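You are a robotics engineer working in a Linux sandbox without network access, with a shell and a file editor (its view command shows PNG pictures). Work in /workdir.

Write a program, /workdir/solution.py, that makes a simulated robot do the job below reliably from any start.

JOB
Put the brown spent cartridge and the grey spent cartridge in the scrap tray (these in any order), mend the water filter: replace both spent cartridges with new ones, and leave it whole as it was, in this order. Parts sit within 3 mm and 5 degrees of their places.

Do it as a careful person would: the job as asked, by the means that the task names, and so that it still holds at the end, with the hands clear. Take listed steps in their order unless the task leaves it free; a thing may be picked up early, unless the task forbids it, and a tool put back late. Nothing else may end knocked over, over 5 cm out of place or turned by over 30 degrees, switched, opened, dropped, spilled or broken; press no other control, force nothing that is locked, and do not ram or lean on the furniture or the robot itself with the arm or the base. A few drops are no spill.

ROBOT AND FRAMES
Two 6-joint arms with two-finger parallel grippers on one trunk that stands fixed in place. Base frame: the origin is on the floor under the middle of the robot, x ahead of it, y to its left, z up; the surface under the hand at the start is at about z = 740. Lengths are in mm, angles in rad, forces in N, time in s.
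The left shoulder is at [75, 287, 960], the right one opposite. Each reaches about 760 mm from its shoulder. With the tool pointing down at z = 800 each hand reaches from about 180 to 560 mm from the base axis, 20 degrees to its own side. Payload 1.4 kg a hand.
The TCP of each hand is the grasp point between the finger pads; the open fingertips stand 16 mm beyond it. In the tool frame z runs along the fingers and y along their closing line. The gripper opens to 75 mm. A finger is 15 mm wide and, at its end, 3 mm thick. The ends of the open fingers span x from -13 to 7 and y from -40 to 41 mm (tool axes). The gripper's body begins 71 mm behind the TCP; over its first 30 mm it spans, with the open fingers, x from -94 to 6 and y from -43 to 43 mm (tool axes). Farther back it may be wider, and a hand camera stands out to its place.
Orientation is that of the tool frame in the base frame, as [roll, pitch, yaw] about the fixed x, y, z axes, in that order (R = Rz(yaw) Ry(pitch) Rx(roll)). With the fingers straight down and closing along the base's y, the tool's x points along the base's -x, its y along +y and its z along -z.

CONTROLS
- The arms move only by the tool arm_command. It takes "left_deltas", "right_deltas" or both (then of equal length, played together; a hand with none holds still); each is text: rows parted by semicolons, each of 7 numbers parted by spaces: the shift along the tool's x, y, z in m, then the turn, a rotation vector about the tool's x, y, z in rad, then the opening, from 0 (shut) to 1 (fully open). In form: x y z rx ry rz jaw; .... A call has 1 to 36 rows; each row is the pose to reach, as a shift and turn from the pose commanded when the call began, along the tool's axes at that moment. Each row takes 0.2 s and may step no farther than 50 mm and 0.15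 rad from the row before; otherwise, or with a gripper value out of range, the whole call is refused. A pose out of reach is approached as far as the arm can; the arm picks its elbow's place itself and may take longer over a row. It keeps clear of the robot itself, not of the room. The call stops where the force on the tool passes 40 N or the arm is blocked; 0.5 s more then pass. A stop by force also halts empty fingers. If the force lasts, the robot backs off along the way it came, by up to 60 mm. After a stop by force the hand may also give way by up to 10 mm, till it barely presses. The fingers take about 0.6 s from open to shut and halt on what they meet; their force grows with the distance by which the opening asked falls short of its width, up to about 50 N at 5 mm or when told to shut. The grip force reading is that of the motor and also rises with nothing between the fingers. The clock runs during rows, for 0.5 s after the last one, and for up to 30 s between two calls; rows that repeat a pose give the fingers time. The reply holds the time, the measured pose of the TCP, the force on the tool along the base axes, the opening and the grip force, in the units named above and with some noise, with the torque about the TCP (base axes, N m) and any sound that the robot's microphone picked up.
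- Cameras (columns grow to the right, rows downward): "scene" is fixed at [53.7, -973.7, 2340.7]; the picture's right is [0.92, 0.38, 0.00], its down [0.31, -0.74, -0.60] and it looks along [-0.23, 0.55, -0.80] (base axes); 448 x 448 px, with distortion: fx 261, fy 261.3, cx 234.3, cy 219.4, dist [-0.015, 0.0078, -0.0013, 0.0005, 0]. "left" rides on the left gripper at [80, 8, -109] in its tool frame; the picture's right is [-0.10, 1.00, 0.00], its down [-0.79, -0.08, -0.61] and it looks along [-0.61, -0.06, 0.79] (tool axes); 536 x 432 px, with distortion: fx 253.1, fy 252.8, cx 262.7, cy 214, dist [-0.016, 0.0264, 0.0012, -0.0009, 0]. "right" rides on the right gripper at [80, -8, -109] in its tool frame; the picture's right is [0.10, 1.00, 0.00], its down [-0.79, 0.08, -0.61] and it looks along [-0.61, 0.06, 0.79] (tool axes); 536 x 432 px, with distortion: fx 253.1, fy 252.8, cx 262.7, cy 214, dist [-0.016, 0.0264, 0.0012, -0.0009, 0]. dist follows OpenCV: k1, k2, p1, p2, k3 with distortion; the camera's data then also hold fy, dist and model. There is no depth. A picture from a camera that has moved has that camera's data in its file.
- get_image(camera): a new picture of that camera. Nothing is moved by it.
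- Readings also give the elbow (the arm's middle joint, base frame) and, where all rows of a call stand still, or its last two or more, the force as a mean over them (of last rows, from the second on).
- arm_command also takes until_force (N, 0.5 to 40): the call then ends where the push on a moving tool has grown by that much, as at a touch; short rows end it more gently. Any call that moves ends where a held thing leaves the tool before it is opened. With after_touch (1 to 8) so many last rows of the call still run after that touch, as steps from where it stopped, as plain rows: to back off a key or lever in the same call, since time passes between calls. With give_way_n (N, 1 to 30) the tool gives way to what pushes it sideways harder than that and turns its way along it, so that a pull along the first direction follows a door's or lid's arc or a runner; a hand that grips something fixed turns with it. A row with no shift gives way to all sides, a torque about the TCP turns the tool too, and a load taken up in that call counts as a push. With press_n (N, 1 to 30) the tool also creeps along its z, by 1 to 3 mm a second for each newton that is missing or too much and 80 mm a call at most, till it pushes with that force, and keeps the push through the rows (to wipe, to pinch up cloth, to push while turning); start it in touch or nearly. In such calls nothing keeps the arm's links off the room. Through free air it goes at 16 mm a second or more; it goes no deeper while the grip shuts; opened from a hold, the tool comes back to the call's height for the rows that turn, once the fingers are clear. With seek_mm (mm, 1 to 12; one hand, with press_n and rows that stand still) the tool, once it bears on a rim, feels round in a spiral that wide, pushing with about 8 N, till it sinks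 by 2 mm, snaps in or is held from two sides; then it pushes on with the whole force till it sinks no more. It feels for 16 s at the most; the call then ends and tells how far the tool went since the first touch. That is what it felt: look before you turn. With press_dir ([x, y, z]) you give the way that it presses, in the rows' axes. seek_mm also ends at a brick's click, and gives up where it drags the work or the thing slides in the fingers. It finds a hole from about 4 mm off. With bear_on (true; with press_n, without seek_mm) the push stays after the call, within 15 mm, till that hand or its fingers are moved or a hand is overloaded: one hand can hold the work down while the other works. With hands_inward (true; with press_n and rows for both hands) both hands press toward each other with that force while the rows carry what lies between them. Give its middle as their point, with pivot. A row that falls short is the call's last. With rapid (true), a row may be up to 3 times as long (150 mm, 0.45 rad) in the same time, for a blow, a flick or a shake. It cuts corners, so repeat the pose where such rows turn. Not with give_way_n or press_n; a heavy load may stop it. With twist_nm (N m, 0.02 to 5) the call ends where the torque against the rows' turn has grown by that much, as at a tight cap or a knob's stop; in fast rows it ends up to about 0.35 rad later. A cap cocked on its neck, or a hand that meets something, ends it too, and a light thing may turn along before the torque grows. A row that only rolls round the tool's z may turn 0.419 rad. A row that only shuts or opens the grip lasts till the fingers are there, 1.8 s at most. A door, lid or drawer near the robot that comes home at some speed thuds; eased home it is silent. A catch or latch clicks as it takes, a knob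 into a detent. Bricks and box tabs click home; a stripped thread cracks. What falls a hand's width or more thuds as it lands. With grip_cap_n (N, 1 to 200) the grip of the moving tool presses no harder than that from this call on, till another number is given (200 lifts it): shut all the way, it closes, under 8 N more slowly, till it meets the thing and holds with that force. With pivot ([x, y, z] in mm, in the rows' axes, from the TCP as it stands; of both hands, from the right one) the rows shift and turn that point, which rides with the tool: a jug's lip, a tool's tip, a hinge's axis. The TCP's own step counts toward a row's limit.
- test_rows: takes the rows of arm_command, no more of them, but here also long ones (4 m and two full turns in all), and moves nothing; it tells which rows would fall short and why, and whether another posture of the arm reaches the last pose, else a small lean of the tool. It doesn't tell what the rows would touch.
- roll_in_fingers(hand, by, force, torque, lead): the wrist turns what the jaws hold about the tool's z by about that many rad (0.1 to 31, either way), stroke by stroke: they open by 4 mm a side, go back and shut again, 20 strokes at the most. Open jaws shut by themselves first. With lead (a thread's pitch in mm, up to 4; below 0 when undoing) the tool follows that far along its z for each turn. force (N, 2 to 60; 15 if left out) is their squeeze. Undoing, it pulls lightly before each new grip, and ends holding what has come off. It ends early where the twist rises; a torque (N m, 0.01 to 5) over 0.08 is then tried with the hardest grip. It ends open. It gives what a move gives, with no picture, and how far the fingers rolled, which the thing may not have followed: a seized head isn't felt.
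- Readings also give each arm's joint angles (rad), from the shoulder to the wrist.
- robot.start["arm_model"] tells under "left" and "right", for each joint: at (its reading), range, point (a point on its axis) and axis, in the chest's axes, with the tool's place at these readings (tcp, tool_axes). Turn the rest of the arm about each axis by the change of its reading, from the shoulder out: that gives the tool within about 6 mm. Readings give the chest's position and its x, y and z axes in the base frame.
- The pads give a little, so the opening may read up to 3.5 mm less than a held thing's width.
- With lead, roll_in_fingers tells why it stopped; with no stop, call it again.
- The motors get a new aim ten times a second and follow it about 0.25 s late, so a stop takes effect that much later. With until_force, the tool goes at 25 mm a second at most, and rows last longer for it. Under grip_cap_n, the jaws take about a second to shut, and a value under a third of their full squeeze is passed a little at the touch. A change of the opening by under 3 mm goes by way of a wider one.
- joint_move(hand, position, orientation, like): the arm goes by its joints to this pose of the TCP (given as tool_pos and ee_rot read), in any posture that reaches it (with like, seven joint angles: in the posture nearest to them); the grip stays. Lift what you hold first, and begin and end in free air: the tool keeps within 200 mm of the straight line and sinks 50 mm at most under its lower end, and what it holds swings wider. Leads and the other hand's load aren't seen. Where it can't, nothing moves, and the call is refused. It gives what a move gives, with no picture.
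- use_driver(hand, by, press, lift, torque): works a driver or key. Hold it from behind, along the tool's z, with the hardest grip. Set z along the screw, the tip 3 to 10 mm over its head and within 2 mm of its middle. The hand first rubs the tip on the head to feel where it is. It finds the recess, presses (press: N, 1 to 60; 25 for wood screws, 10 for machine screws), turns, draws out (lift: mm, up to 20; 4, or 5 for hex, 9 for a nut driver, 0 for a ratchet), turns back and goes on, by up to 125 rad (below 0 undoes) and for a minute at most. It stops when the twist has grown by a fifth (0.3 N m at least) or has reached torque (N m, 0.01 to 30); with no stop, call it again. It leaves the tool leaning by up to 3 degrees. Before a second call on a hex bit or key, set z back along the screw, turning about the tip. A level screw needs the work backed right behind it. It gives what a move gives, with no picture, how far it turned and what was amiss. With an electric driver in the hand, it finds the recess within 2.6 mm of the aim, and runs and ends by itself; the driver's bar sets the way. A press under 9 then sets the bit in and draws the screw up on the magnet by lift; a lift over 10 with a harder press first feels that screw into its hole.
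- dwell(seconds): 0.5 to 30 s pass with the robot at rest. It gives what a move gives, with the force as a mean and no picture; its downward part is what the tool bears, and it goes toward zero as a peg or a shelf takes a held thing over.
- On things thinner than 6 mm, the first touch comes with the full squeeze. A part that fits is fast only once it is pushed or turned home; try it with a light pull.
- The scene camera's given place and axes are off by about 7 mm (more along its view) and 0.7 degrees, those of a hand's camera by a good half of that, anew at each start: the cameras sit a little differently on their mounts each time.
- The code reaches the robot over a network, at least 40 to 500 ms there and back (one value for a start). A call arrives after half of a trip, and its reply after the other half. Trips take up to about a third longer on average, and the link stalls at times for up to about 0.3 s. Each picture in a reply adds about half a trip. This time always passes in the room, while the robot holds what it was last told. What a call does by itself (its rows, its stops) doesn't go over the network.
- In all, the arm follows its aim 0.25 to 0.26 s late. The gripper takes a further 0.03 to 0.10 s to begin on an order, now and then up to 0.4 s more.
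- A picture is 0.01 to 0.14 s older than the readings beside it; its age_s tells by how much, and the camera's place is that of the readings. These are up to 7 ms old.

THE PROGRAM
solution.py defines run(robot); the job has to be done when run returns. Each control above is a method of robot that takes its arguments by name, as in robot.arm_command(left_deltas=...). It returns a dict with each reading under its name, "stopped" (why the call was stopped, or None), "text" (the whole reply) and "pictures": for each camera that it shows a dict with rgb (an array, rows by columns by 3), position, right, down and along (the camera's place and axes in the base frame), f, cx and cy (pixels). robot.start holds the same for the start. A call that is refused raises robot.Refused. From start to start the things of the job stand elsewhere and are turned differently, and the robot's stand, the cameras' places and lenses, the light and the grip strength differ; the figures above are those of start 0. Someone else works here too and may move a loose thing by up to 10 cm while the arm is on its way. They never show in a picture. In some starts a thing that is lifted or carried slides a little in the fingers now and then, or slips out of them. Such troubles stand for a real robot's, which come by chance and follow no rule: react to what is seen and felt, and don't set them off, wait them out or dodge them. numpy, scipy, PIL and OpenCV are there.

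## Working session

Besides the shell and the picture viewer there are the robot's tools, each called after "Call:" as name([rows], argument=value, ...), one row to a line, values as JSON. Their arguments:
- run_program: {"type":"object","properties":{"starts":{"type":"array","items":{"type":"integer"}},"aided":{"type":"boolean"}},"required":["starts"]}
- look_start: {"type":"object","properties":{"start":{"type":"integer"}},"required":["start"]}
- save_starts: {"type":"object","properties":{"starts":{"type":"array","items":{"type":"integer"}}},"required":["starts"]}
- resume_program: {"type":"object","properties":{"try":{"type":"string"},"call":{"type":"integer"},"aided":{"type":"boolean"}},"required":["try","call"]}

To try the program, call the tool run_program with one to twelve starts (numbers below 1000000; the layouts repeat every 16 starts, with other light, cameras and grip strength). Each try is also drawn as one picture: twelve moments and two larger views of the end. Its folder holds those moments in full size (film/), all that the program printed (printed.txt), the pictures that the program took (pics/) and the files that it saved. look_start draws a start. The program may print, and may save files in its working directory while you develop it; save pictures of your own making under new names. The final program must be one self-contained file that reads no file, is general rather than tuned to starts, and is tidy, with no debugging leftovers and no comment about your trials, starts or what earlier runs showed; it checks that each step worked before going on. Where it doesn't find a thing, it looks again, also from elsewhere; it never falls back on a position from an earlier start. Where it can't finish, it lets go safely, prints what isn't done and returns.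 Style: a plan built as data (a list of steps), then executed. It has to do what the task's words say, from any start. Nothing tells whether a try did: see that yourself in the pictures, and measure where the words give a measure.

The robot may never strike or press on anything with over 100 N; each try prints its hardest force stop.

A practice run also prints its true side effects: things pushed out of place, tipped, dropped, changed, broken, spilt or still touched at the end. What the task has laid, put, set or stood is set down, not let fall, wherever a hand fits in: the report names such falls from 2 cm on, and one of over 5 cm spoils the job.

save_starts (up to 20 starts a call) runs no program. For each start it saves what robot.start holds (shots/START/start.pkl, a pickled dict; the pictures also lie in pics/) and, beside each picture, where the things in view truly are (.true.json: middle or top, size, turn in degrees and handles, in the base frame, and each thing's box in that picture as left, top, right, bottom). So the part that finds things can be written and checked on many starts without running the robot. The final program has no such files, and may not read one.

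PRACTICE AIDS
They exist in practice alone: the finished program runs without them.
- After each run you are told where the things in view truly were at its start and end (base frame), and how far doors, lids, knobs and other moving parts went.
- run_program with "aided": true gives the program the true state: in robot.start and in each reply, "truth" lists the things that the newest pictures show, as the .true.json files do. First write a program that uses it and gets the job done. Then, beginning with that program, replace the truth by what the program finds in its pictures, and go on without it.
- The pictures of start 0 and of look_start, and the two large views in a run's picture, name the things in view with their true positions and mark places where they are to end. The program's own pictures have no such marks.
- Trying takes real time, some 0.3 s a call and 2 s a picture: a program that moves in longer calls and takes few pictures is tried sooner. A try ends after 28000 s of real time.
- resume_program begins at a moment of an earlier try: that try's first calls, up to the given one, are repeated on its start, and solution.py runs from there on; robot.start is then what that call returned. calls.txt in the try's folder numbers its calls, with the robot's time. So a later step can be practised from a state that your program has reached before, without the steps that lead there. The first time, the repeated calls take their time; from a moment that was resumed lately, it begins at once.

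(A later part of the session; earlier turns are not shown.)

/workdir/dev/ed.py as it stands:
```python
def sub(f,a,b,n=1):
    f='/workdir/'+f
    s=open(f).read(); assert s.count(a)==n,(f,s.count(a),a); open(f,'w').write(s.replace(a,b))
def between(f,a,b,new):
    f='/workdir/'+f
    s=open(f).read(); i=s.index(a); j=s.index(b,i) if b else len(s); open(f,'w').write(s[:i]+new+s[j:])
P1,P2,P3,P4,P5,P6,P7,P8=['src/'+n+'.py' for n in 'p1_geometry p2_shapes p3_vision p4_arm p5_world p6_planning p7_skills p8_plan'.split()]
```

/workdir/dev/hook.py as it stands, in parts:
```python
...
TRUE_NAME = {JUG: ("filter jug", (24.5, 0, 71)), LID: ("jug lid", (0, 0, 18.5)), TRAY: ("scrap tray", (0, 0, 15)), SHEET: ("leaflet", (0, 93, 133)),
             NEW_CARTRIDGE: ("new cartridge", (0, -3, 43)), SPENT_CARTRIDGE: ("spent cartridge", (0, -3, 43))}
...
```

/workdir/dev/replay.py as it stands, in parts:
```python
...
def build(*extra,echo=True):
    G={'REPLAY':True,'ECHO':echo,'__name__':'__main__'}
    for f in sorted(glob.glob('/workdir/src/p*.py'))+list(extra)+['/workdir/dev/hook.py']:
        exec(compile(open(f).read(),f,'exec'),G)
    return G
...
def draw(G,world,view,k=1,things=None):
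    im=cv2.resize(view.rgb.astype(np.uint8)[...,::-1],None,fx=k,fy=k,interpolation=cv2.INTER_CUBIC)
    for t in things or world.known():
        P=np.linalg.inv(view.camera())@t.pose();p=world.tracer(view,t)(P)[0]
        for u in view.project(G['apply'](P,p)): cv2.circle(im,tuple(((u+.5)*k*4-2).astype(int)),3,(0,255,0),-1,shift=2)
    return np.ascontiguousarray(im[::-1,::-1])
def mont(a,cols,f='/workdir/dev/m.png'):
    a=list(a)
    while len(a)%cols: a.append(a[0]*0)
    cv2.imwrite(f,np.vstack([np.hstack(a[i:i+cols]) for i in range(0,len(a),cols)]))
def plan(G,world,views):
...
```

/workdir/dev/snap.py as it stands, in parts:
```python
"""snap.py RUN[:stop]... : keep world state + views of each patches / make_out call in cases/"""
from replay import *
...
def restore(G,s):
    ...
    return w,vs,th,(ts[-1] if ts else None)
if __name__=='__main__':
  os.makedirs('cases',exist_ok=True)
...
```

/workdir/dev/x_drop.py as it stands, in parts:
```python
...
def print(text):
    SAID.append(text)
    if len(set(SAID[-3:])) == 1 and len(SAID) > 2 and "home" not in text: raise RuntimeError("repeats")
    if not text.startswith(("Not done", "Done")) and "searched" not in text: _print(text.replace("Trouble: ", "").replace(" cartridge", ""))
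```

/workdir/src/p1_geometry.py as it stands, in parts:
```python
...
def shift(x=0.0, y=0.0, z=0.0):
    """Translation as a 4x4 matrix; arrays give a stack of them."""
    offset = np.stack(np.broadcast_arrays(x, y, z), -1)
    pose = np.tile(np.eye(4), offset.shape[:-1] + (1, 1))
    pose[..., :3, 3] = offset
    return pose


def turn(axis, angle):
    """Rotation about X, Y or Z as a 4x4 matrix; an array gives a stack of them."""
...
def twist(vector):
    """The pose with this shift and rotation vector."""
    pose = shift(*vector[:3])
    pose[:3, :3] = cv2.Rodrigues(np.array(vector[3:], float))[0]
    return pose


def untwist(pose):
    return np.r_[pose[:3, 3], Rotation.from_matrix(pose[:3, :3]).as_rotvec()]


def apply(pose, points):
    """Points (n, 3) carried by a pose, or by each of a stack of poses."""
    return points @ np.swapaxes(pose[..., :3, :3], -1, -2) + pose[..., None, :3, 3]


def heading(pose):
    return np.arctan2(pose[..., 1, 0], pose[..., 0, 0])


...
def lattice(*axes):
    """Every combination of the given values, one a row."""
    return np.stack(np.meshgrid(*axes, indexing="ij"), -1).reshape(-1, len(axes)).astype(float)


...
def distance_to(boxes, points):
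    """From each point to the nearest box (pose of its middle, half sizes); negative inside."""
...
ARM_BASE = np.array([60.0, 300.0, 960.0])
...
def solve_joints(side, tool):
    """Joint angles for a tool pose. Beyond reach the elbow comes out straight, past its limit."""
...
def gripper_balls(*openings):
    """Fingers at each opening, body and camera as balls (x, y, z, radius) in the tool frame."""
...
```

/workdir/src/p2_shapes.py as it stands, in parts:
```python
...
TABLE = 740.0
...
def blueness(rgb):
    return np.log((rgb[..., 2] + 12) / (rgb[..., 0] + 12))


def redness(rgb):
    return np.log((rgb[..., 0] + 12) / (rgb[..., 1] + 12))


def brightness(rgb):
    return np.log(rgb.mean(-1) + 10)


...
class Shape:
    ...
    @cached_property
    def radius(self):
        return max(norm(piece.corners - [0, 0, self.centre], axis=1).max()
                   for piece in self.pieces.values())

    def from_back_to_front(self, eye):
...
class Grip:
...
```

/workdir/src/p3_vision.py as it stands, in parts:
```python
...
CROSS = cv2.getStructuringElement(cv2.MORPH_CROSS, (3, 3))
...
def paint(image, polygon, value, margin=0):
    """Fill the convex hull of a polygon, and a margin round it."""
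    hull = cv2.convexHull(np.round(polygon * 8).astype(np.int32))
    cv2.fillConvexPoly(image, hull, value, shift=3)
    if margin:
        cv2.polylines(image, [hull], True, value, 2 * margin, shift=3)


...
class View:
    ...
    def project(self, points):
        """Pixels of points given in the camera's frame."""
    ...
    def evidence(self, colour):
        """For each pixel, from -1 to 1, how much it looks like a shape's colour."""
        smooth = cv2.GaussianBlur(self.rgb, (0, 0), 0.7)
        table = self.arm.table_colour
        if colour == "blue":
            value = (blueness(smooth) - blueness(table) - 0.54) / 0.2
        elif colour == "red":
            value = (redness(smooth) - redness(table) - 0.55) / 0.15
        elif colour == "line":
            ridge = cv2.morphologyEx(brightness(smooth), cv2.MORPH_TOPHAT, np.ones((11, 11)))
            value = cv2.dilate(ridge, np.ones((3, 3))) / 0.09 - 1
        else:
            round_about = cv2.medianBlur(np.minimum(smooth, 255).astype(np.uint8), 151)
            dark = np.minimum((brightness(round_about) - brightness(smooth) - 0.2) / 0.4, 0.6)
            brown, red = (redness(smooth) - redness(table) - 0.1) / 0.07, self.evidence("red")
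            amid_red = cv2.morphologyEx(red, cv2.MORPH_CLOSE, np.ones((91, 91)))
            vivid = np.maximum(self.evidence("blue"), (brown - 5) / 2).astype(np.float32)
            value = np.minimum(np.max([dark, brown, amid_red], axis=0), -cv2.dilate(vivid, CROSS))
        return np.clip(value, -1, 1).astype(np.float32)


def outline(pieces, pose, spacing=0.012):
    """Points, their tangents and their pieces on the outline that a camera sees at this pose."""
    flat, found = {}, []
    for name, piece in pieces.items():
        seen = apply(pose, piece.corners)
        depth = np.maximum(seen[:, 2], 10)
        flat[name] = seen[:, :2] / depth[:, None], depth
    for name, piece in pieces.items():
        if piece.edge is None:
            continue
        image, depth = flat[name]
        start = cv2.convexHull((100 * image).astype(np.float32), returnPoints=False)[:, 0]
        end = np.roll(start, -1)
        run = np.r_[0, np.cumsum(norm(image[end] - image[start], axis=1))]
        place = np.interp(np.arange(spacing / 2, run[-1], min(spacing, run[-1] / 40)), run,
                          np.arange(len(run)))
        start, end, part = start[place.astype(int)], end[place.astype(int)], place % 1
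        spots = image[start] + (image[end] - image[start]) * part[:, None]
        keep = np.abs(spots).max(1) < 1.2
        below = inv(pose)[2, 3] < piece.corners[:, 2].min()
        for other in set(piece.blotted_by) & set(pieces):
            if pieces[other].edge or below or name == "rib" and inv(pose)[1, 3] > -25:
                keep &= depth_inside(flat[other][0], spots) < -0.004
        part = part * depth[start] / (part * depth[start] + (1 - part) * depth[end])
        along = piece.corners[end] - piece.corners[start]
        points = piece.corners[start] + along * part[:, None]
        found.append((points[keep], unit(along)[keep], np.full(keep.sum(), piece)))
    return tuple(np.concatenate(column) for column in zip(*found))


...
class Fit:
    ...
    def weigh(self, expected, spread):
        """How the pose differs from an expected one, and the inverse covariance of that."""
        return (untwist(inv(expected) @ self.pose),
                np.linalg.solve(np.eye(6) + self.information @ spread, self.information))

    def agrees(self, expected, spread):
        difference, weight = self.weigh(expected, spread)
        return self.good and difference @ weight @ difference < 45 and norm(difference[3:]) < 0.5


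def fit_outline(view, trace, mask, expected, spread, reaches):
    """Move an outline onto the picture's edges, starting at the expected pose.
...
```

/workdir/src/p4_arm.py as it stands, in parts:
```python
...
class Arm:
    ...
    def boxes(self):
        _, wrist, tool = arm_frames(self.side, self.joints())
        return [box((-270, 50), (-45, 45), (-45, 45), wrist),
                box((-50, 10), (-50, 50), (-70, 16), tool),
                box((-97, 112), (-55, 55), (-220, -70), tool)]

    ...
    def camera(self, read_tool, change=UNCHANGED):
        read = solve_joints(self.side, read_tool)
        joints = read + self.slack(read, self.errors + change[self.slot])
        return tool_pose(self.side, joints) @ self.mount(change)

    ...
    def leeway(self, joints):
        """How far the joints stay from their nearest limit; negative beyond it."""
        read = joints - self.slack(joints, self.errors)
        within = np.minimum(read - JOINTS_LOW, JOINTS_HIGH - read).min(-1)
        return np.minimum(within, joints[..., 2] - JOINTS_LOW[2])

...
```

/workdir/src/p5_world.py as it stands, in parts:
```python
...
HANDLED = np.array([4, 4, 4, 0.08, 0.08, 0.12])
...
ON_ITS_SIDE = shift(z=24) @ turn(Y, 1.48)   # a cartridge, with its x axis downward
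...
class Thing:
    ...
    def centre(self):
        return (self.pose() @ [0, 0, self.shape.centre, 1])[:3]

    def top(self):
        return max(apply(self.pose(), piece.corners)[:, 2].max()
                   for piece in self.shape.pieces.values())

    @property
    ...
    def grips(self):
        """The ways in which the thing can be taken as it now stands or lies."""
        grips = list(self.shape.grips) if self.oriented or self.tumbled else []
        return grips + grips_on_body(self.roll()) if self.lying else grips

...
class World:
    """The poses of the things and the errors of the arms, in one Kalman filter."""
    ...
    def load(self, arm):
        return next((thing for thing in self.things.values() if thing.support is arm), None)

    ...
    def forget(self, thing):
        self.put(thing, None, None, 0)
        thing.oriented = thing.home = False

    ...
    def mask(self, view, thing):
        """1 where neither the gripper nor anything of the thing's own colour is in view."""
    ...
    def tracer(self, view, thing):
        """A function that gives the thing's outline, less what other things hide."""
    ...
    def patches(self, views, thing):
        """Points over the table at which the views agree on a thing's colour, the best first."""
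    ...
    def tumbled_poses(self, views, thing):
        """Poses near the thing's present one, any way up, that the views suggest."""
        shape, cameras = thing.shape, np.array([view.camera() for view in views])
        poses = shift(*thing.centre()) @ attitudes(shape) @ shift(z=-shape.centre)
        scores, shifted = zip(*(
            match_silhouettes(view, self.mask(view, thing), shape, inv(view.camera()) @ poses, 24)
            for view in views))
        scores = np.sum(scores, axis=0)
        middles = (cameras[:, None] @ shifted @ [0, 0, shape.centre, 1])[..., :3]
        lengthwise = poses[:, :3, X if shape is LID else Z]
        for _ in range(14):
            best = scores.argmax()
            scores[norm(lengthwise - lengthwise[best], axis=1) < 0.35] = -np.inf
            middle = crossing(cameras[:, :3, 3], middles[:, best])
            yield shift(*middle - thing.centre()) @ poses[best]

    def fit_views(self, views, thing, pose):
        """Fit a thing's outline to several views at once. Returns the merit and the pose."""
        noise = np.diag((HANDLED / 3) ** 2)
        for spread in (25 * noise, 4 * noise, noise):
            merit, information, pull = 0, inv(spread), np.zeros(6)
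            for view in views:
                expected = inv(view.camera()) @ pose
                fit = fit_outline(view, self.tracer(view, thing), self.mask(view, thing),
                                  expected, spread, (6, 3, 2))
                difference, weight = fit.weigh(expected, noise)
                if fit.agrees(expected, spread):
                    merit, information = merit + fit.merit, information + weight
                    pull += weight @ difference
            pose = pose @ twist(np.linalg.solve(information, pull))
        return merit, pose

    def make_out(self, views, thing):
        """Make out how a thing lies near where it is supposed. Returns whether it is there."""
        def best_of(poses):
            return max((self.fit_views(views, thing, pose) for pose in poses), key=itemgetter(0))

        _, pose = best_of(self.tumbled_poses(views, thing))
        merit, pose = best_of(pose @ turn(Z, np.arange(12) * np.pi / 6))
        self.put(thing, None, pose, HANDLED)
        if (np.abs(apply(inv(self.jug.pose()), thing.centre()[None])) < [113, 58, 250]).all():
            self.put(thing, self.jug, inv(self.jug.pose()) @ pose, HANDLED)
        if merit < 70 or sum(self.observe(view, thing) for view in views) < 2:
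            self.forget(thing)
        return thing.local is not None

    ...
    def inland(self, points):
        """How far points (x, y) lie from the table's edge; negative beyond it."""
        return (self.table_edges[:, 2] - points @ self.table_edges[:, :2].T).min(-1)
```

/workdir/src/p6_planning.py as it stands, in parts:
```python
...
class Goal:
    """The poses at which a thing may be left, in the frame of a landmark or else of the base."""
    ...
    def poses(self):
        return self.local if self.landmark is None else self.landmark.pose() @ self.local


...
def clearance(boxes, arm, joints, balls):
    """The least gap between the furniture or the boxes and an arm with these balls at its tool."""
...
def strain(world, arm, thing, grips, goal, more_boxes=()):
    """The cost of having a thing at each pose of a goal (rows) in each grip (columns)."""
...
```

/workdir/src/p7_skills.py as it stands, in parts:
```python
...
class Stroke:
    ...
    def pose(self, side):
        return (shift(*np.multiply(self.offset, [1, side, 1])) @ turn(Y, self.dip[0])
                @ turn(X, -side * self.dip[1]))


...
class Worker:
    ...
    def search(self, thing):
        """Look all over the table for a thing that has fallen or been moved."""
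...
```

View /workdir/dev/m.png

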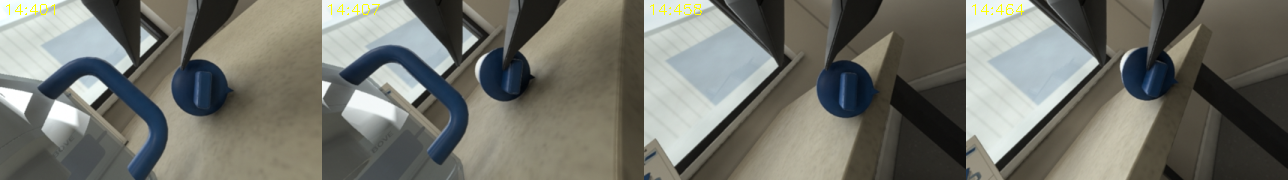

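```bash
cd /workdir/dev; cat > t_grip.py <<'E'
from snap import *
G=build(echo=False); globals().update({k:v for k,v in G.items() if k!='__name__'})
def solved(f):
    w,vs,th,tr=restore(G,pickle.load(open(f,'rb'))); c=f.replace('make_out','solved')
    if os.path.exists(c): sp,th.local,th.oriented=pickle.load(open(c,'rb')); th.support=sp and w.things[sp]
    else: w.make_out(vs,th); pickle.dump((th.support and th.support.name,th.local,th.oriented),open(c,'wb'))
    return w,vs,th
if __name__=='__main__':
  out=[]
  for a in sys.argv[1:]:
    w,vs,th=solved('cases/make_out_'+a+'.pkl'); P=th.pose(); print(a,P[:3,3],'axis',10*P[:3,2],'tab',10*P[:3,0],'jug',w.jug.pose()[:3,3],np.degrees(heading(w.jug.pose())))
    for arm in w.arms:
        R=[]
        for g in th.grips():
            T=shift(z=np.array([0,50.]))@P@g.tool; j=solve_joints(arm.side,T); gap=clearance(w.boxes([th]),arm,j[0],gripper_balls(g.opening,g.width))
            R.append((round(arm.leeway(j).min(),2),round(gap),round(g.width),10*T[0,:3,2],j[0]))
        for r in sorted([r for r in R if r[0]>0],key=lambda r:-r[1])[:2]+sorted([r for r in R if r[1]>0],key=lambda r:-r[0])[:2]: print('  ',arm.name,*r)
    out.append(cv2.resize(plan(G,w,vs),None,fx=2,fy=2))
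  mont(out,2)
E
python3 t_grip.py 040_start16_329 040_start27_196
```

```text
040_start16_329 [574.1  -5.7 764.2] axis [-8.7 -4.8  1.1] tab [ 3.4 -7.4 -5.8] jug [422.6 -42.2 740.3] -68.81407487752939
   left 0.37 -7 52 [ 3.  -2.1 -9.3] [-0.5  1.2  0.8  0.7 -0.  -1.1]
   left 0.01 -22 52 [ 0.8 -3.5 -9.3] [-0.6  1.1  1.   0.8 -0.3  2. ]
   right 0.49 -26 52 [ 3.5  2.  -9.1] [ 0.5  1.1  0.9  0.7 -0.   0. ]
   right 1.07 -27 34 [ 3.7  4.9 -7.9] [0.4 0.8 1.6 0.1 0.3 0.1]
040_start27_196 [502.3 -22.5 765. ] axis [ 8.5 -5.2  0.6] tab [-2.7 -5.4 -8. ] jug [374.   18.1 741.1] -53.45179247191833
   left 0.81 -27 52 [ 3.2 -5.4 -7.8] [-0.5  1.1  1.2  0.3 -0.3 -0.2]
   left 1.07 -42 52 [ 5.1 -6.  -6.2] [-0.5  0.9  1.6 -0.3 -0.3 -0.2]
   right 0.47 -10 34 [ 2.7  9.  -3.4] [ 0.1  1.2  1.3 -0.3  1.   1. ]
   right 0.71 -10 34 [ 5.1  7.9 -3.4] [ 0.2  1.1  1.7 -0.7  0.8  1.1]
   right -0.84 1 34 [-4.3  7.  -5.7] [ 0.2  1.6  0.2  1.8  0.9 -2.9]
```

View /workdir/dev/m.png

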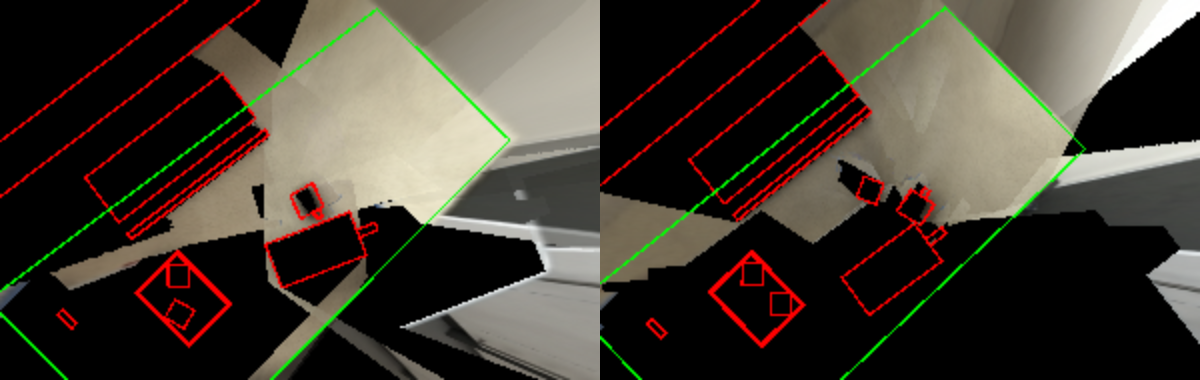

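```bash
cd /workdir/dev; cat t_plan.py | head -40; ls ../shots | tr '\n' ' '
```

```text
import sys,time
from replay import *
G=build(echo=False); rb=Replay(sys.argv[1],int(sys.argv[2]))
try: G['run'](rb)
except End: pass
globals().update({k:v for k,v in G.items() if not k.startswith('__')})
w=LAST['worker'].world
exec(sys.argv[3])
0 1 10 11 12 13 14 15 2 3 4 5 6 7 8 9 
```

```bash
cd /workdir/dev; cat > mc.py <<'E'
from snap import *
import json,time
G=build(echo=False); globals().update({k:v for k,v in G.items() if k!='__name__'})
def layout(n):
    st=pickle.load(open(f'/workdir/shots/{n}/start.pkl','rb')); w=World(types.SimpleNamespace(start=st)); T=[]
    for f in glob.glob(f'/workdir/shots/{n}/pics/*.true.json'):
        d=json.load(open(f)); d=d if isinstance(d,list) else d.get('things',d)
        T+=[t for t in d if 'centre' in t]
    for f in glob.glob(f'/workdir/runs/0[34]*_start*/log.pkl'):
        pass
    def pose(t,shape): return shift(*t['centre'])@turn(Z,np.radians(t['yaw']))@shift(*-np.array(TRUE_NAME[shape][1]))
    for th in (w.jug,w.tray,w.sheet):
        ts=[t for t in T if TRUE_NAME[th.shape][0] in t['name']]
        if not ts: return None
        th.local=pose(ts[0],th.shape)
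    ts=list({tuple(t['centre']):t for t in T if 'new cart' in t['name']}.values())
    for th,t in zip(w.cartridges[2:],ts): th.local=pose(t,th.shape); th.oriented=True
    for th in w.cartridges[:2]+[w.lid]: w.forget(th)
    back=w.sheet.pose()[:2,1]; w.table_edges=np.array([[*-back,max(-back@t.pose()[:2,3] for t in (w.jug,w.tray))+100]])
    return w if len(ts)==2 else None
def samples(per=12,seed=0):
    rng=np.random.default_rng(seed)
    for n in range(16):
        w=layout(n)
        if w is None: print('skip',n); continue
        for th in w.cartridges[2:]:
            home=th.local.copy(); k=0
            while k<per:
                p=home[:2,3]+rng.uniform(0,0.5)*(w.jug.local[:2,3]-home[:2,3])+rng.normal(0,55,2)
                th.local=shift(*p,TABLE)@turn(Z,rng.uniform(0,7))@shift(-35)@ON_ITS_SIDE@turn(Z,rng.uniform(0,7))
                pts=apply(th.local,np.vstack([pc.corners for pc in th.shape.pieces.values()]))
                if distance_to(w.boxes([th]),pts).min()>0 and w.inland(p)>0: k+=1; yield n,w,th
            th.local=None
def easiest(w,th):
    gs=th.grips(); here=Goal(None,th.local[None],np.zeros(1))
    c=np.array([strain(w,a,th,gs,here)[0]+[g.cost for g in gs] for a in w.arms]); return c.min(),gs[c.min(0).argmin()]
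if __name__=='__main__':
    exec(os.environ.get('X',''))
    t0=time.time();R=[(n,*easiest(w,th),th.centre()) for n,w,th in samples(int(os.environ.get('N',5)))]; c=np.array([r[1] for r in R])
    far=np.array([norm(np.abs(r[3][:2])-ARM_BASE[:2]) for r in R])
    print(len(c),'easy %.2f tight %.2f none %.2f'%((c<20).mean(),((c>=20)&(c<np.inf)).mean(),(c==np.inf).mean()),'tab %.2f'%np.mean([r[2].width<50 for r in R if r[1]<np.inf]),'far of none',np.sort(far[c==np.inf]).astype(int),'%.1fs each'%((time.time()-t0)/len(c)))
E
python3 mc.py
```

```text
skip 0
skip 1
skip 2
skip 3
skip 5
skip 6
skip 7
skip 8
skip 9
skip 10
skip 11
skip 12
skip 14
skip 15
20 easy 0.55 tight 0.40 none 0.05 tab 0.21 far of none [648] 0.1s each
```

```bash
cd /workdir/dev; python3 - <<'E'
import glob,pickle,re
T={}
for f in sorted(glob.glob('/workdir/runs/*_start*/log.pkl'),reverse=True):
    n=int(re.search(r'start(\d+)',f)[1])%16
    if n in T or f.split('/')[3][:3] in('036','038','039'): continue
    L=pickle.load(open(f,'rb')); ts=[t for _,_,r in L[:24] for t in r.get('truth',[]) if 'centre' in t]
    if all(any(k in t['name'] for t in ts) for k in ('leaflet','tray','filter jug','new')): T[n]=ts
print(sorted(T)); pickle.dump(T,open('layouts.pkl','wb'))
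E
python3 - <<'E'
s=open('mc.py').read()
a=s.index("    for f in glob.glob(f'/workdir/shots"); b=s.index("    def pose(")
open('mc.py','w').write(s[:a]+"    T=pickle.load(open('layouts.pkl','rb')).get(n,[])\n"+s[b:])
E
N=8 python3 mc.py
```

```text
[0, 2, 4, 5, 8, 10, 11, 13, 14, 15]
skip 1
skip 3
skip 6
skip 7
skip 9
skip 12
160 easy 0.62 tight 0.26 none 0.12 tab 0.31 far of none [558 566 572 575 592 597 599 605 612 619 635 649 650 653 655 689 689 708 759] 0.1s each
```

```bash
cd /workdir/dev; cat > /tmp/x.py <<'E'
def mk(tilts,zs,asides,askews,depths):
    def gob(roll):
        return [Grip(shift(z=z) @ turn(Z, roll + aside) @ turn(Y, np.pi - tilt) @ turn(Z, flip+askew) @ shift(z=-d), 52, 1 + 5 * abs(aside)+8*abs(askew)+abs(z-30)/10+(d-3)/3)
            for tilt, flip, aside,z,askew,d in lattice(np.radians(tilts), [0, np.pi], asides,zs,askews,depths)]
    G['grips_on_body']=gob
T0=[45, 50, 60, 75, 90, 105, 120, 135]; T1=[30,45,50,60,70,80,90,100,110,120,135,150]; A0=[0,-.35,.35]
E
for x in "T0,[15,30,44],A0,[0],[3]" "T1,[30],A0,[0],[3]" "T0,[30],A0,[0],[9]" "T0,[30],[0,-.3,.3,-.55,.55],[0],[9]" "T0,[30],A0,[0,-.35,.35],[3]" "T1,[15,30,44],[0,-.3,.3,-.55,.55],[0,-.35,.35],[9]"; do echo $x; N=8 X="exec(open('/tmp/x.py').read());mk($x)" python3 mc.py | tail -1; done
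```

```text
T0,[15,30,44],A0,[0],[3]
160 easy 0.70 tight 0.21 none 0.09 tab 0.27 far of none [558 566 572 575 592 597 599 612 619 649 653 655 689 708 759] 0.2s each
T1,[30],A0,[0],[3]
160 easy 0.62 tight 0.26 none 0.12 tab 0.31 far of none [522 558 566 572 575 592 597 599 605 612 619 635 649 653 655 689 689 708 759] 0.1s each
T0,[30],A0,[0],[9]
160 easy 0.77 tight 0.11 none 0.12 tab 0.30 far of none [558 566 572 575 591 592 597 599 605 619 635 649 650 653 655 689 689 708 759] 0.1s each
T0,[30],[0,-.3,.3,-.55,.55],[0],[9]
160 easy 0.73 tight 0.19 none 0.08 tab 0.29 far of none [566 575 591 597 599 619 635 649 653 689 689 708 759] 0.2s each
T0,[30],A0,[0,-.35,.35],[3]
160 easy 0.81 tight 0.12 none 0.06 tab 0.23 far of none [558 566 572 597 599 649 653 689 708 759] 0.2s each
T1,[15,30,44],[0,-.3,.3,-.55,.55],[0,-.35,.35],[9]
160 easy 0.93 tight 0.05 none 0.03 tab 0.19 far of none [566 599 653 708] 0.8s each
```

```bash
cd /workdir/dev; cat > t_tmp.py <<'E'
from snap import *
G=build(echo=False); globals().update({k:v for k,v in G.items() if k!='__name__'})
out=[]
for a in sys.argv[1:]:
    w,vs,th,tr=restore(G,pickle.load(open('cases/make_out_'+a+'.pkl','rb'))); c=th.centre(); loc=th.local.copy()
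    ps=list(w.tumbled_poses(vs,th)); print(a,tr['centre'],[v.arm.name for v in vs])
    for p in ps[:5]: print((p@[0,0,43,1])[:3],10*p[:3,2],round(np.degrees(heading(p))))
    for p in ps[:1]:
        th.local=p; noise=np.diag((HANDLED/3)**2)
        for v in vs:
            e=inv(v.camera())@p; f=fit_outline(v,w.tracer(v,th),w.mask(v,th),e,25*noise,(6,3,2)); print(len(f.matched),len(f.visible),f.lopsided,f.agrees(e,25*noise),untwist(inv(e)@f.pose))
            u=v.project((inv(v.camera())@[*c,1])[:3]); im=draw(G,w,v,things=[th],k=2)[::-1,::-1]
            out.append(cv2.getRectSubPix(np.ascontiguousarray(im),(300,300),tuple(2*u.astype(float)))[::-1,::-1])
mont(out,4)
E
python3 t_tmp.py 040_start41_128 040_start15_144
```

```text
040_start41_128 [451.0, 73.0, 783.0] ['left', 'left', 'left', 'left']
[452.7  67.5 782. ] [ 2.3 -2.5  9.4] 14
[456.5  62.  770.9] [ 2.  -6.1  7.7] 18
[448.2  66.  787.7] [3.1 1.4 9.4] 172
[458.6  58.8 754.6] [-2.4 -9.1 -3.4] -4
[465.   51.6 743.4] [-1.7  3.   9.4] -178
34 91 True False [ 4.5 -0.9  1.1 -0.  -0.1  0.1]
35 87 False False [ 3.  -3.5  2.4 -0.1 -0.1 -0. ]
44 96 False False [ 6.  -6.6 -3.5  0.1 -0.1 -0.1]
44 96 False False [-1.2 -3.1  0.8 -0.   0.1 -0.3]
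040_start15_144 [297.0, 137.0, 767.0] ['left', 'left', 'left', 'left']
[294.8 136.7 752.3] [2.6 9.6 0.9] -105
[298.3 136.  744.5] [ 2.4  9.1 -3.4] 75
[284.6 134.2 767.6] [-2.6  9.6  0.9] 12
[286.1 133.  757.2] [-3.2 -5.6  7.7] -83
[291.9 132.1 749.9] [-0.9  8.6  5. ] 170
43 91 False False [-0.4  5.  -2.1  0.  -0.  -0.1]
48 106 False False [ 9.6  7.3 -0.6  0.1  0.  -0.1]
33 89 False False [-1.1 -1.  -2.6  0.   0.  -0.2]
46 89 False False [ 4.6  2.6 -2.5  0.1 -0.  -0.3]
```

View /workdir/dev/m.png

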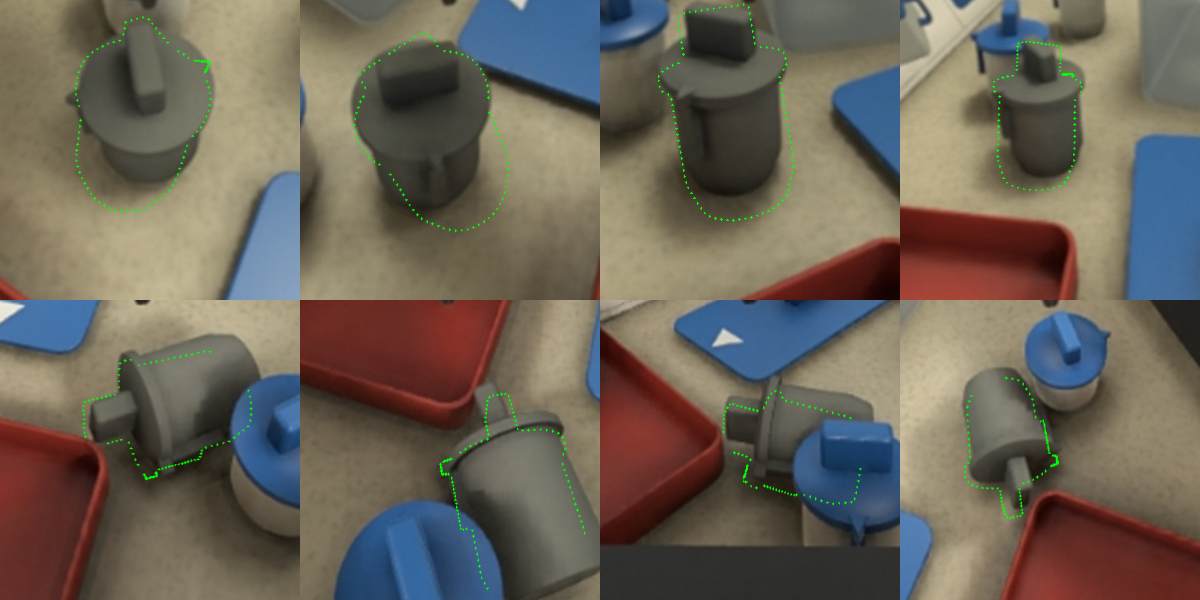

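```bash
cd /workdir/dev; cat > t_all.py <<'E'
"""make_out on all cases of a kind; caches solved poses"""
from snap import *
import time,multiprocessing as mp
G=build(echo=False); exec(os.environ.get('X',''),G)
def one(f):
    w,vs,th,tr=restore(G,pickle.load(open(f,'rb')))
    if sys.argv[1] not in th.name or not tr: return
    c=np.array(tr['centre']); d=np.linalg.norm(th.centre()-c)
    if (d>80)!=bool(os.environ.get('FALSE')): return
    del G['NOTES'][:];ok=w.make_out(vs,th); m=max(int(n.split()[2]) for n in G['NOTES'] if 'fitv' in n)
    if ok and d<=80: pickle.dump((th.support and th.support.name,th.local,th.oriented),open(f.replace('make_out','solved'),'wb'))
    bad=ok and (abs(np.degrees(G['lean'](th.pose()))-tr['tilt'])>8 or np.linalg.norm((th.pose()@[*G['TRUE_NAME'][th.shape][1],1])[:3]-c)>30)
    return f"{f[16:-4].replace('start','')}:{m}{'' if ok else ' NO'}{' BAD' if bad else ''}"
if __name__=='__main__':
    with mp.Pool(2) as p: print('  '.join(r for r in p.map(one,sorted(glob.glob('cases/make_out_*')),1) if r))
E
export OMP_NUM_THREADS=1 OPENBLAS_NUM_THREADS=1; time python3 t_all.py spent; cat > t_tmp.py <<'E'
from t_grip import *
out=[]
for f in sorted(glob.glob('cases/solved_*')):
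    w,vs,th=solved(f.replace('solved','make_out'))
    if 'spent' not in th.name: continue
    I=[];O=[]
    for v in vs:
        m=np.zeros(v.rgb.shape[:2],np.float32)
        for pc in th.shape.pieces.values(): paint(m,v.project(apply(inv(v.camera())@th.pose(),pc.corners)),1)
        k=w.mask(v,th)>.5; s=np.log(cv2.GaussianBlur(v.rgb,(0,0),1.5)+2)-np.log(v.arm.table_colour+2); c=np.dstack([s[...,2]-s[...,0],s[...,0]-s[...,1],s.mean(-1)])
        I.append(c[k&(cv2.erode(m,np.ones((7,7)))>.5)]); O.append(c[k&(cv2.dilate(m,np.ones((41,41)))>.5)&(cv2.dilate(m,np.ones((7,7)))<.5)])
    I,O=np.vstack(I),np.vstack(O); D=O[O[:,2]<np.percentile(O[:,2],25)]
    q=lambda a:' '.join('/'.join('%d'%(100*x) for x in np.percentile(a[:,j],[15,50,85])) for j in range(3))
    print(f[13:-4],th.support and 'jug','in',q(I),'| out',q(O),'| shade',(100*np.median(D,0)).astype(int))
E
python3 t_tmp.py
```

```text
33_17_107:252  33_17_116:266  33_17_156:265  33_17_164:0 NO  33_18_141:291  33_18_94:293  33_21_97:254  34_17_118:168  34_18_115:193  34_18_173:184  34_18_231:201  34_21_167:281  35_10_142:168  35_11_161:153  35_12_160:263  35_9_219:32 NO  35_9_267:184  40_14_152:245  40_15_144:22 NO  40_16_119:195  40_27_113:203  40_41_128:0 NO  40_41_192:257
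033_start17_107 jug in -49/-41/-35 18/20/23 -131/-94/-65 | out 0/13/18 -5/-4/0 -79/-35/1 | shade [ 12  -3 -84]
033_start17_116 jug in -47/-40/-34 17/19/22 -138/-112/-62 | out -1/13/18 -6/-4/0 -60/-17/5 | shade [ 13  -3 -65]
033_start17_156 jug in -49/-39/-32 16/19/23 -135/-112/-68 | out -1/12/18 -6/-4/0 -86/-32/-3 | shade [  8  -1 -91]
033_start18_141 jug in -54/-42/-27 14/21/26 -135/-68/-40 | out 3/12/21 -6/-3/0 -70/-38/-11 | shade [ 15  -3 -75]
033_start18_94 jug in -61/-44/-28 14/21/28 -131/-64/-40 | out 6/13/25 -9/-3/0 -72/-39/-7 | shade [ 13  -3 -77]
033_start21_97 None in -50/-43/-40 19/20/23 -98/-63/-51 | out -76/-5/2 0/1/76 -95/-33/-8 | shade [ -83   82 -102]
034_start17_118 jug in 12/14/18 -7/-6/-5 -108/-67/-39 | out 2/17/19 -7/-5/0 -46/-15/7 | shade [ 18  -6 -48]
034_start18_115 jug in 0/12/20 -9/-5/0 -104/-66/-43 | out 1/10/18 -5/-2/0 -54/-29/4 | shade [  8  -1 -61]
034_start18_173 jug in 0/12/21 -9/-5/0 -105/-66/-42 | out 1/10/17 -5/-2/0 -54/-29/4 | shade [  8  -1 -60]
034_start18_231 jug in -1/5/17 -7/-2/0 -103/-72/-55 | out 0/9/17 -5/-2/0 -47/-28/5 | shade [  9  -2 -49]
034_start21_167 None in 0/9/12 -5/-4/1 -89/-50/-35 | out -108/-72/-15 7/73/99 -142/-90/-45 | shade [-109  100 -149]
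035_start10_142 jug in 12/21/24 -11/-9/-6 -82/-47/-31 | out 6/15/24 -9/-5/0 -56/-19/10 | shade [ 14  -5 -58]
035_start11_161 jug in 7/12/18 -7/-5/-3 -117/-67/-17 | out 8/11/15 -5/-4/-2 -60/-33/-4 | shade [ 12  -3 -64]
035_start12_160 None in 3/15/20 -9/-7/-2 -101/-57/-21 | out -7/-1/1 0/0/3 -52/-10/4 | shade [ -9   4 -57]
035_start9_267 jug in 4/13/20 -9/-6/-2 -88/-46/-5 | out 9/15/17 -6/-5/-3 -40/-10/26 | shade [ 13  -4 -46]
040_start14_152 jug in 9/15/20 -8/-6/-5 -110/-67/-36 | out 13/16/20 -6/-5/-4 -68/-39/-6 | shade [ 16  -5 -71]
040_start16_119 None in 2/8/14 -6/-4/-2 -96/-65/-30 | out -5/0/2 0/0/1 -53/-21/-5 | shade [ -1   1 -58]
040_start27_113 jug in 12/17/22 -8/-6/-4 -87/-55/-15 | out 1/18/24 -7/-5/0 -47/-7/27 | shade [ 22  -6 -52]
040_start41_192 None in 10/14/15 -6/-6/-4 -94/-67/-39 | out -5/-1/9 -2/0/2 -53/-16/2 | shade [ -5   2 -57]
real	3m10.660s
user	6m1.403s
sys	0m0.904s
```

```bash
cd /workdir/dev; cat > /tmp/e.py <<'E'
from ed import *
sub(P2,'''def brightness(rgb):''','''def coolness(rgb):
    return blueness(rgb) - 2 * redness(rgb)


def brightness(rgb):''')
between(P3,"        else:\n            round_about","def outline(pieces",'''        else:
            value = self.dullness(smooth, table)
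        return np.clip(value, -1, 1).astype(np.float32)

    def dullness(self, rgb, table):
        """Evidence of a spent cartridge: grey, brown, or anything else amid the tray's red."""
        round_about = cv2.medianBlur(np.minimum(rgb, 255).astype(np.uint8), 151).astype(float)
        dark = (brightness(round_about) - brightness(rgb) - 0.2) / 0.4
        cool, cool_about = ((coolness(image) - coolness(table)) / 0.25
                            for image in (cv2.GaussianBlur(rgb, (0, 0), 1), round_about))
        grey = np.minimum(dark + 0.7 * np.clip(cool - cool_about.clip(0), 0, 1), 3 * cool - 1)
        brown = (redness(rgb) - redness(table) - 0.1) / 0.07
        amid_red = cv2.morphologyEx(self.evidence("red"), cv2.MORPH_CLOSE, np.ones((91, 91)))
        vivid = np.maximum(self.evidence("blue"), (brown - 5) / 2).astype(np.float32)
        return np.minimum(np.max([grey.clip(max=0.6), brown, amid_red], axis=0),
                          -cv2.dilate(vivid, CROSS))


''')
E
PYTHONPATH=. python3 /tmp/e.py; export OMP_NUM_THREADS=1 OPENBLAS_NUM_THREADS=1; python3 t_all.py spent; cat > t_pat.py <<'E'
from snap import *
import multiprocessing as mp
G=build(echo=False); exec(os.environ.get('X',''),G)
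def one(f):
    w,vs,th,tr=restore(G,pickle.load(open(f,'rb')))
    if sys.argv[1] not in th.name or not tr: return
    d=[np.linalg.norm(p-tr['centre']) for p in G['islice'](w.patches(vs,th),12)]
    return f"{f[15:-4].replace('start','')}:{next((i for i,x in enumerate(d) if x<62),'NO')}"
if __name__=='__main__':
    with mp.Pool(2) as p: print('  '.join(r for r in p.map(one,sorted(glob.glob('cases/patches_*')),1) if r))
E
python3 t_pat.py spent
```

```text
33_17_107:252  33_17_116:266  33_17_156:263  33_17_164:0 NO  33_18_141:291  33_18_94:293  33_21_97:253  34_17_118:187  34_18_115:197  34_18_173:184  34_18_231:201  34_21_167:281  35_10_142:91  35_11_161:135  35_12_160:263  35_9_219:158  35_9_267:139  40_14_152:0 NO  40_15_144:18 NO  40_16_119:201  40_27_113:203  40_41_128:250  40_41_192:255
33_17_147:0  33_17_89:0  33_18_133:0  33_18_85:0  33_21_88:0  34_17_109:2  34_18_106:0  34_18_164:2  34_18_222:0  34_21_111:0  34_21_149:0  34_21_197:0  34_22_104:0  35_10_134:2  35_11_152:0  35_12_151:0  35_9_203:2  35_9_259:1  40_14_144:0  40_15_109:2  40_15_165:6  40_15_221:3  40_16_110:1  40_27_104:0  40_41_120:0  40_41_184:0
```

```bash
cd /workdir/dev; cat > /tmp/e.py <<'E'
from ed import *
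between(P5,"    def fit_views(","    def make_out(",'''    def fit_views(self, views, thing, pose):
        """Fit a thing's outline to several views at once. Returns the merit and the pose."""
        noise = np.diag((HANDLED / 3) ** 2)
        sources = [(view, self.tracer(view, thing), self.mask(view, thing)) for view in views]
        for reaches in ([12], [9], [7], [5], [4], [3], [3, 2]):
            spread = (reaches[0] / 2) ** 2 * noise
            merit, information, pull = 0, inv(spread), np.zeros(6)
            for view, trace, mask in sources:
                expected = inv(view.camera()) @ pose
                fit = fit_outline(view, trace, mask, expected, spread, reaches)
                difference, weight = fit.weigh(expected, noise)
                merit, information = merit + fit.good * fit.merit, information + weight
                pull += weight @ difference
            pose = pose @ twist(np.linalg.solve(information, pull))
        return merit, pose

''')
sub(P5,"""            yield shift(*middle - thing.centre()) @ poses[best]
""","""            pose = shift(*middle - thing.centre()) @ poses[best]
            yield shift(z=max(TABLE - apply(pose, shape.corners)[:, 2].min(), 0)) @ pose
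""")
sub(P5,"""        return max(apply(self.pose(), piece.corners)[:, 2].max()
                   for piece in self.shape.pieces.values())
""","""        return apply(self.pose(), self.shape.corners)[:, 2].max()
""")
sub(P2,"""    def radius(self):
        return max(norm(piece.corners - [0, 0, self.centre], axis=1).max()
                   for piece in self.pieces.values())
""","""    def corners(self):
        return np.vstack([piece.corners for piece in self.pieces.values()])

    @cached_property
    def radius(self):
        return norm(self.corners - [0, 0, self.centre], axis=1).max()
""")
E
PYTHONPATH=. python3 /tmp/e.py; export OMP_NUM_THREADS=1 OPENBLAS_NUM_THREADS=1; python3 t_all.py spent;  python3 t_all.py new; python3 t_all.py lid
```

```text
33_17_107:258  33_17_116:262  33_17_156:250  33_17_164:0 NO  33_18_141:297  33_18_94:286  33_21_97:256  34_17_118:170  34_18_115:201  34_18_173:194  34_18_231:152  34_21_167:293  35_10_142:97  35_11_161:158  35_12_160:277  35_9_219:143  35_9_267:166  40_14_152:0 NO  40_15_144:31 NO  40_16_119:195  40_27_113:203  40_41_128:248  40_41_192:266
34_17_220:175  34_17_337:258  34_18_299:227  34_18_378:226  34_22_183:151  34_22_315:149  35_10_211:179  35_12_227:199  35_12_322:139  35_12_364:98  35_12_408:135  35_9_342:192  35_9_552:16 NO  40_14_226:101  40_14_301:193  40_14_396:213  40_14_453:193  40_16_217:294  40_16_329:235  40_27_196:171  40_41_268:253  40_41_371:159  40_41_425:167
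34_22_512:760  35_10_73:493  35_11_75:671  35_8_116:156 BAD  35_8_161:143 BAD  35_8_73:223 BAD  35_9_118:692  40_14_82:675  40_41_532:770
```

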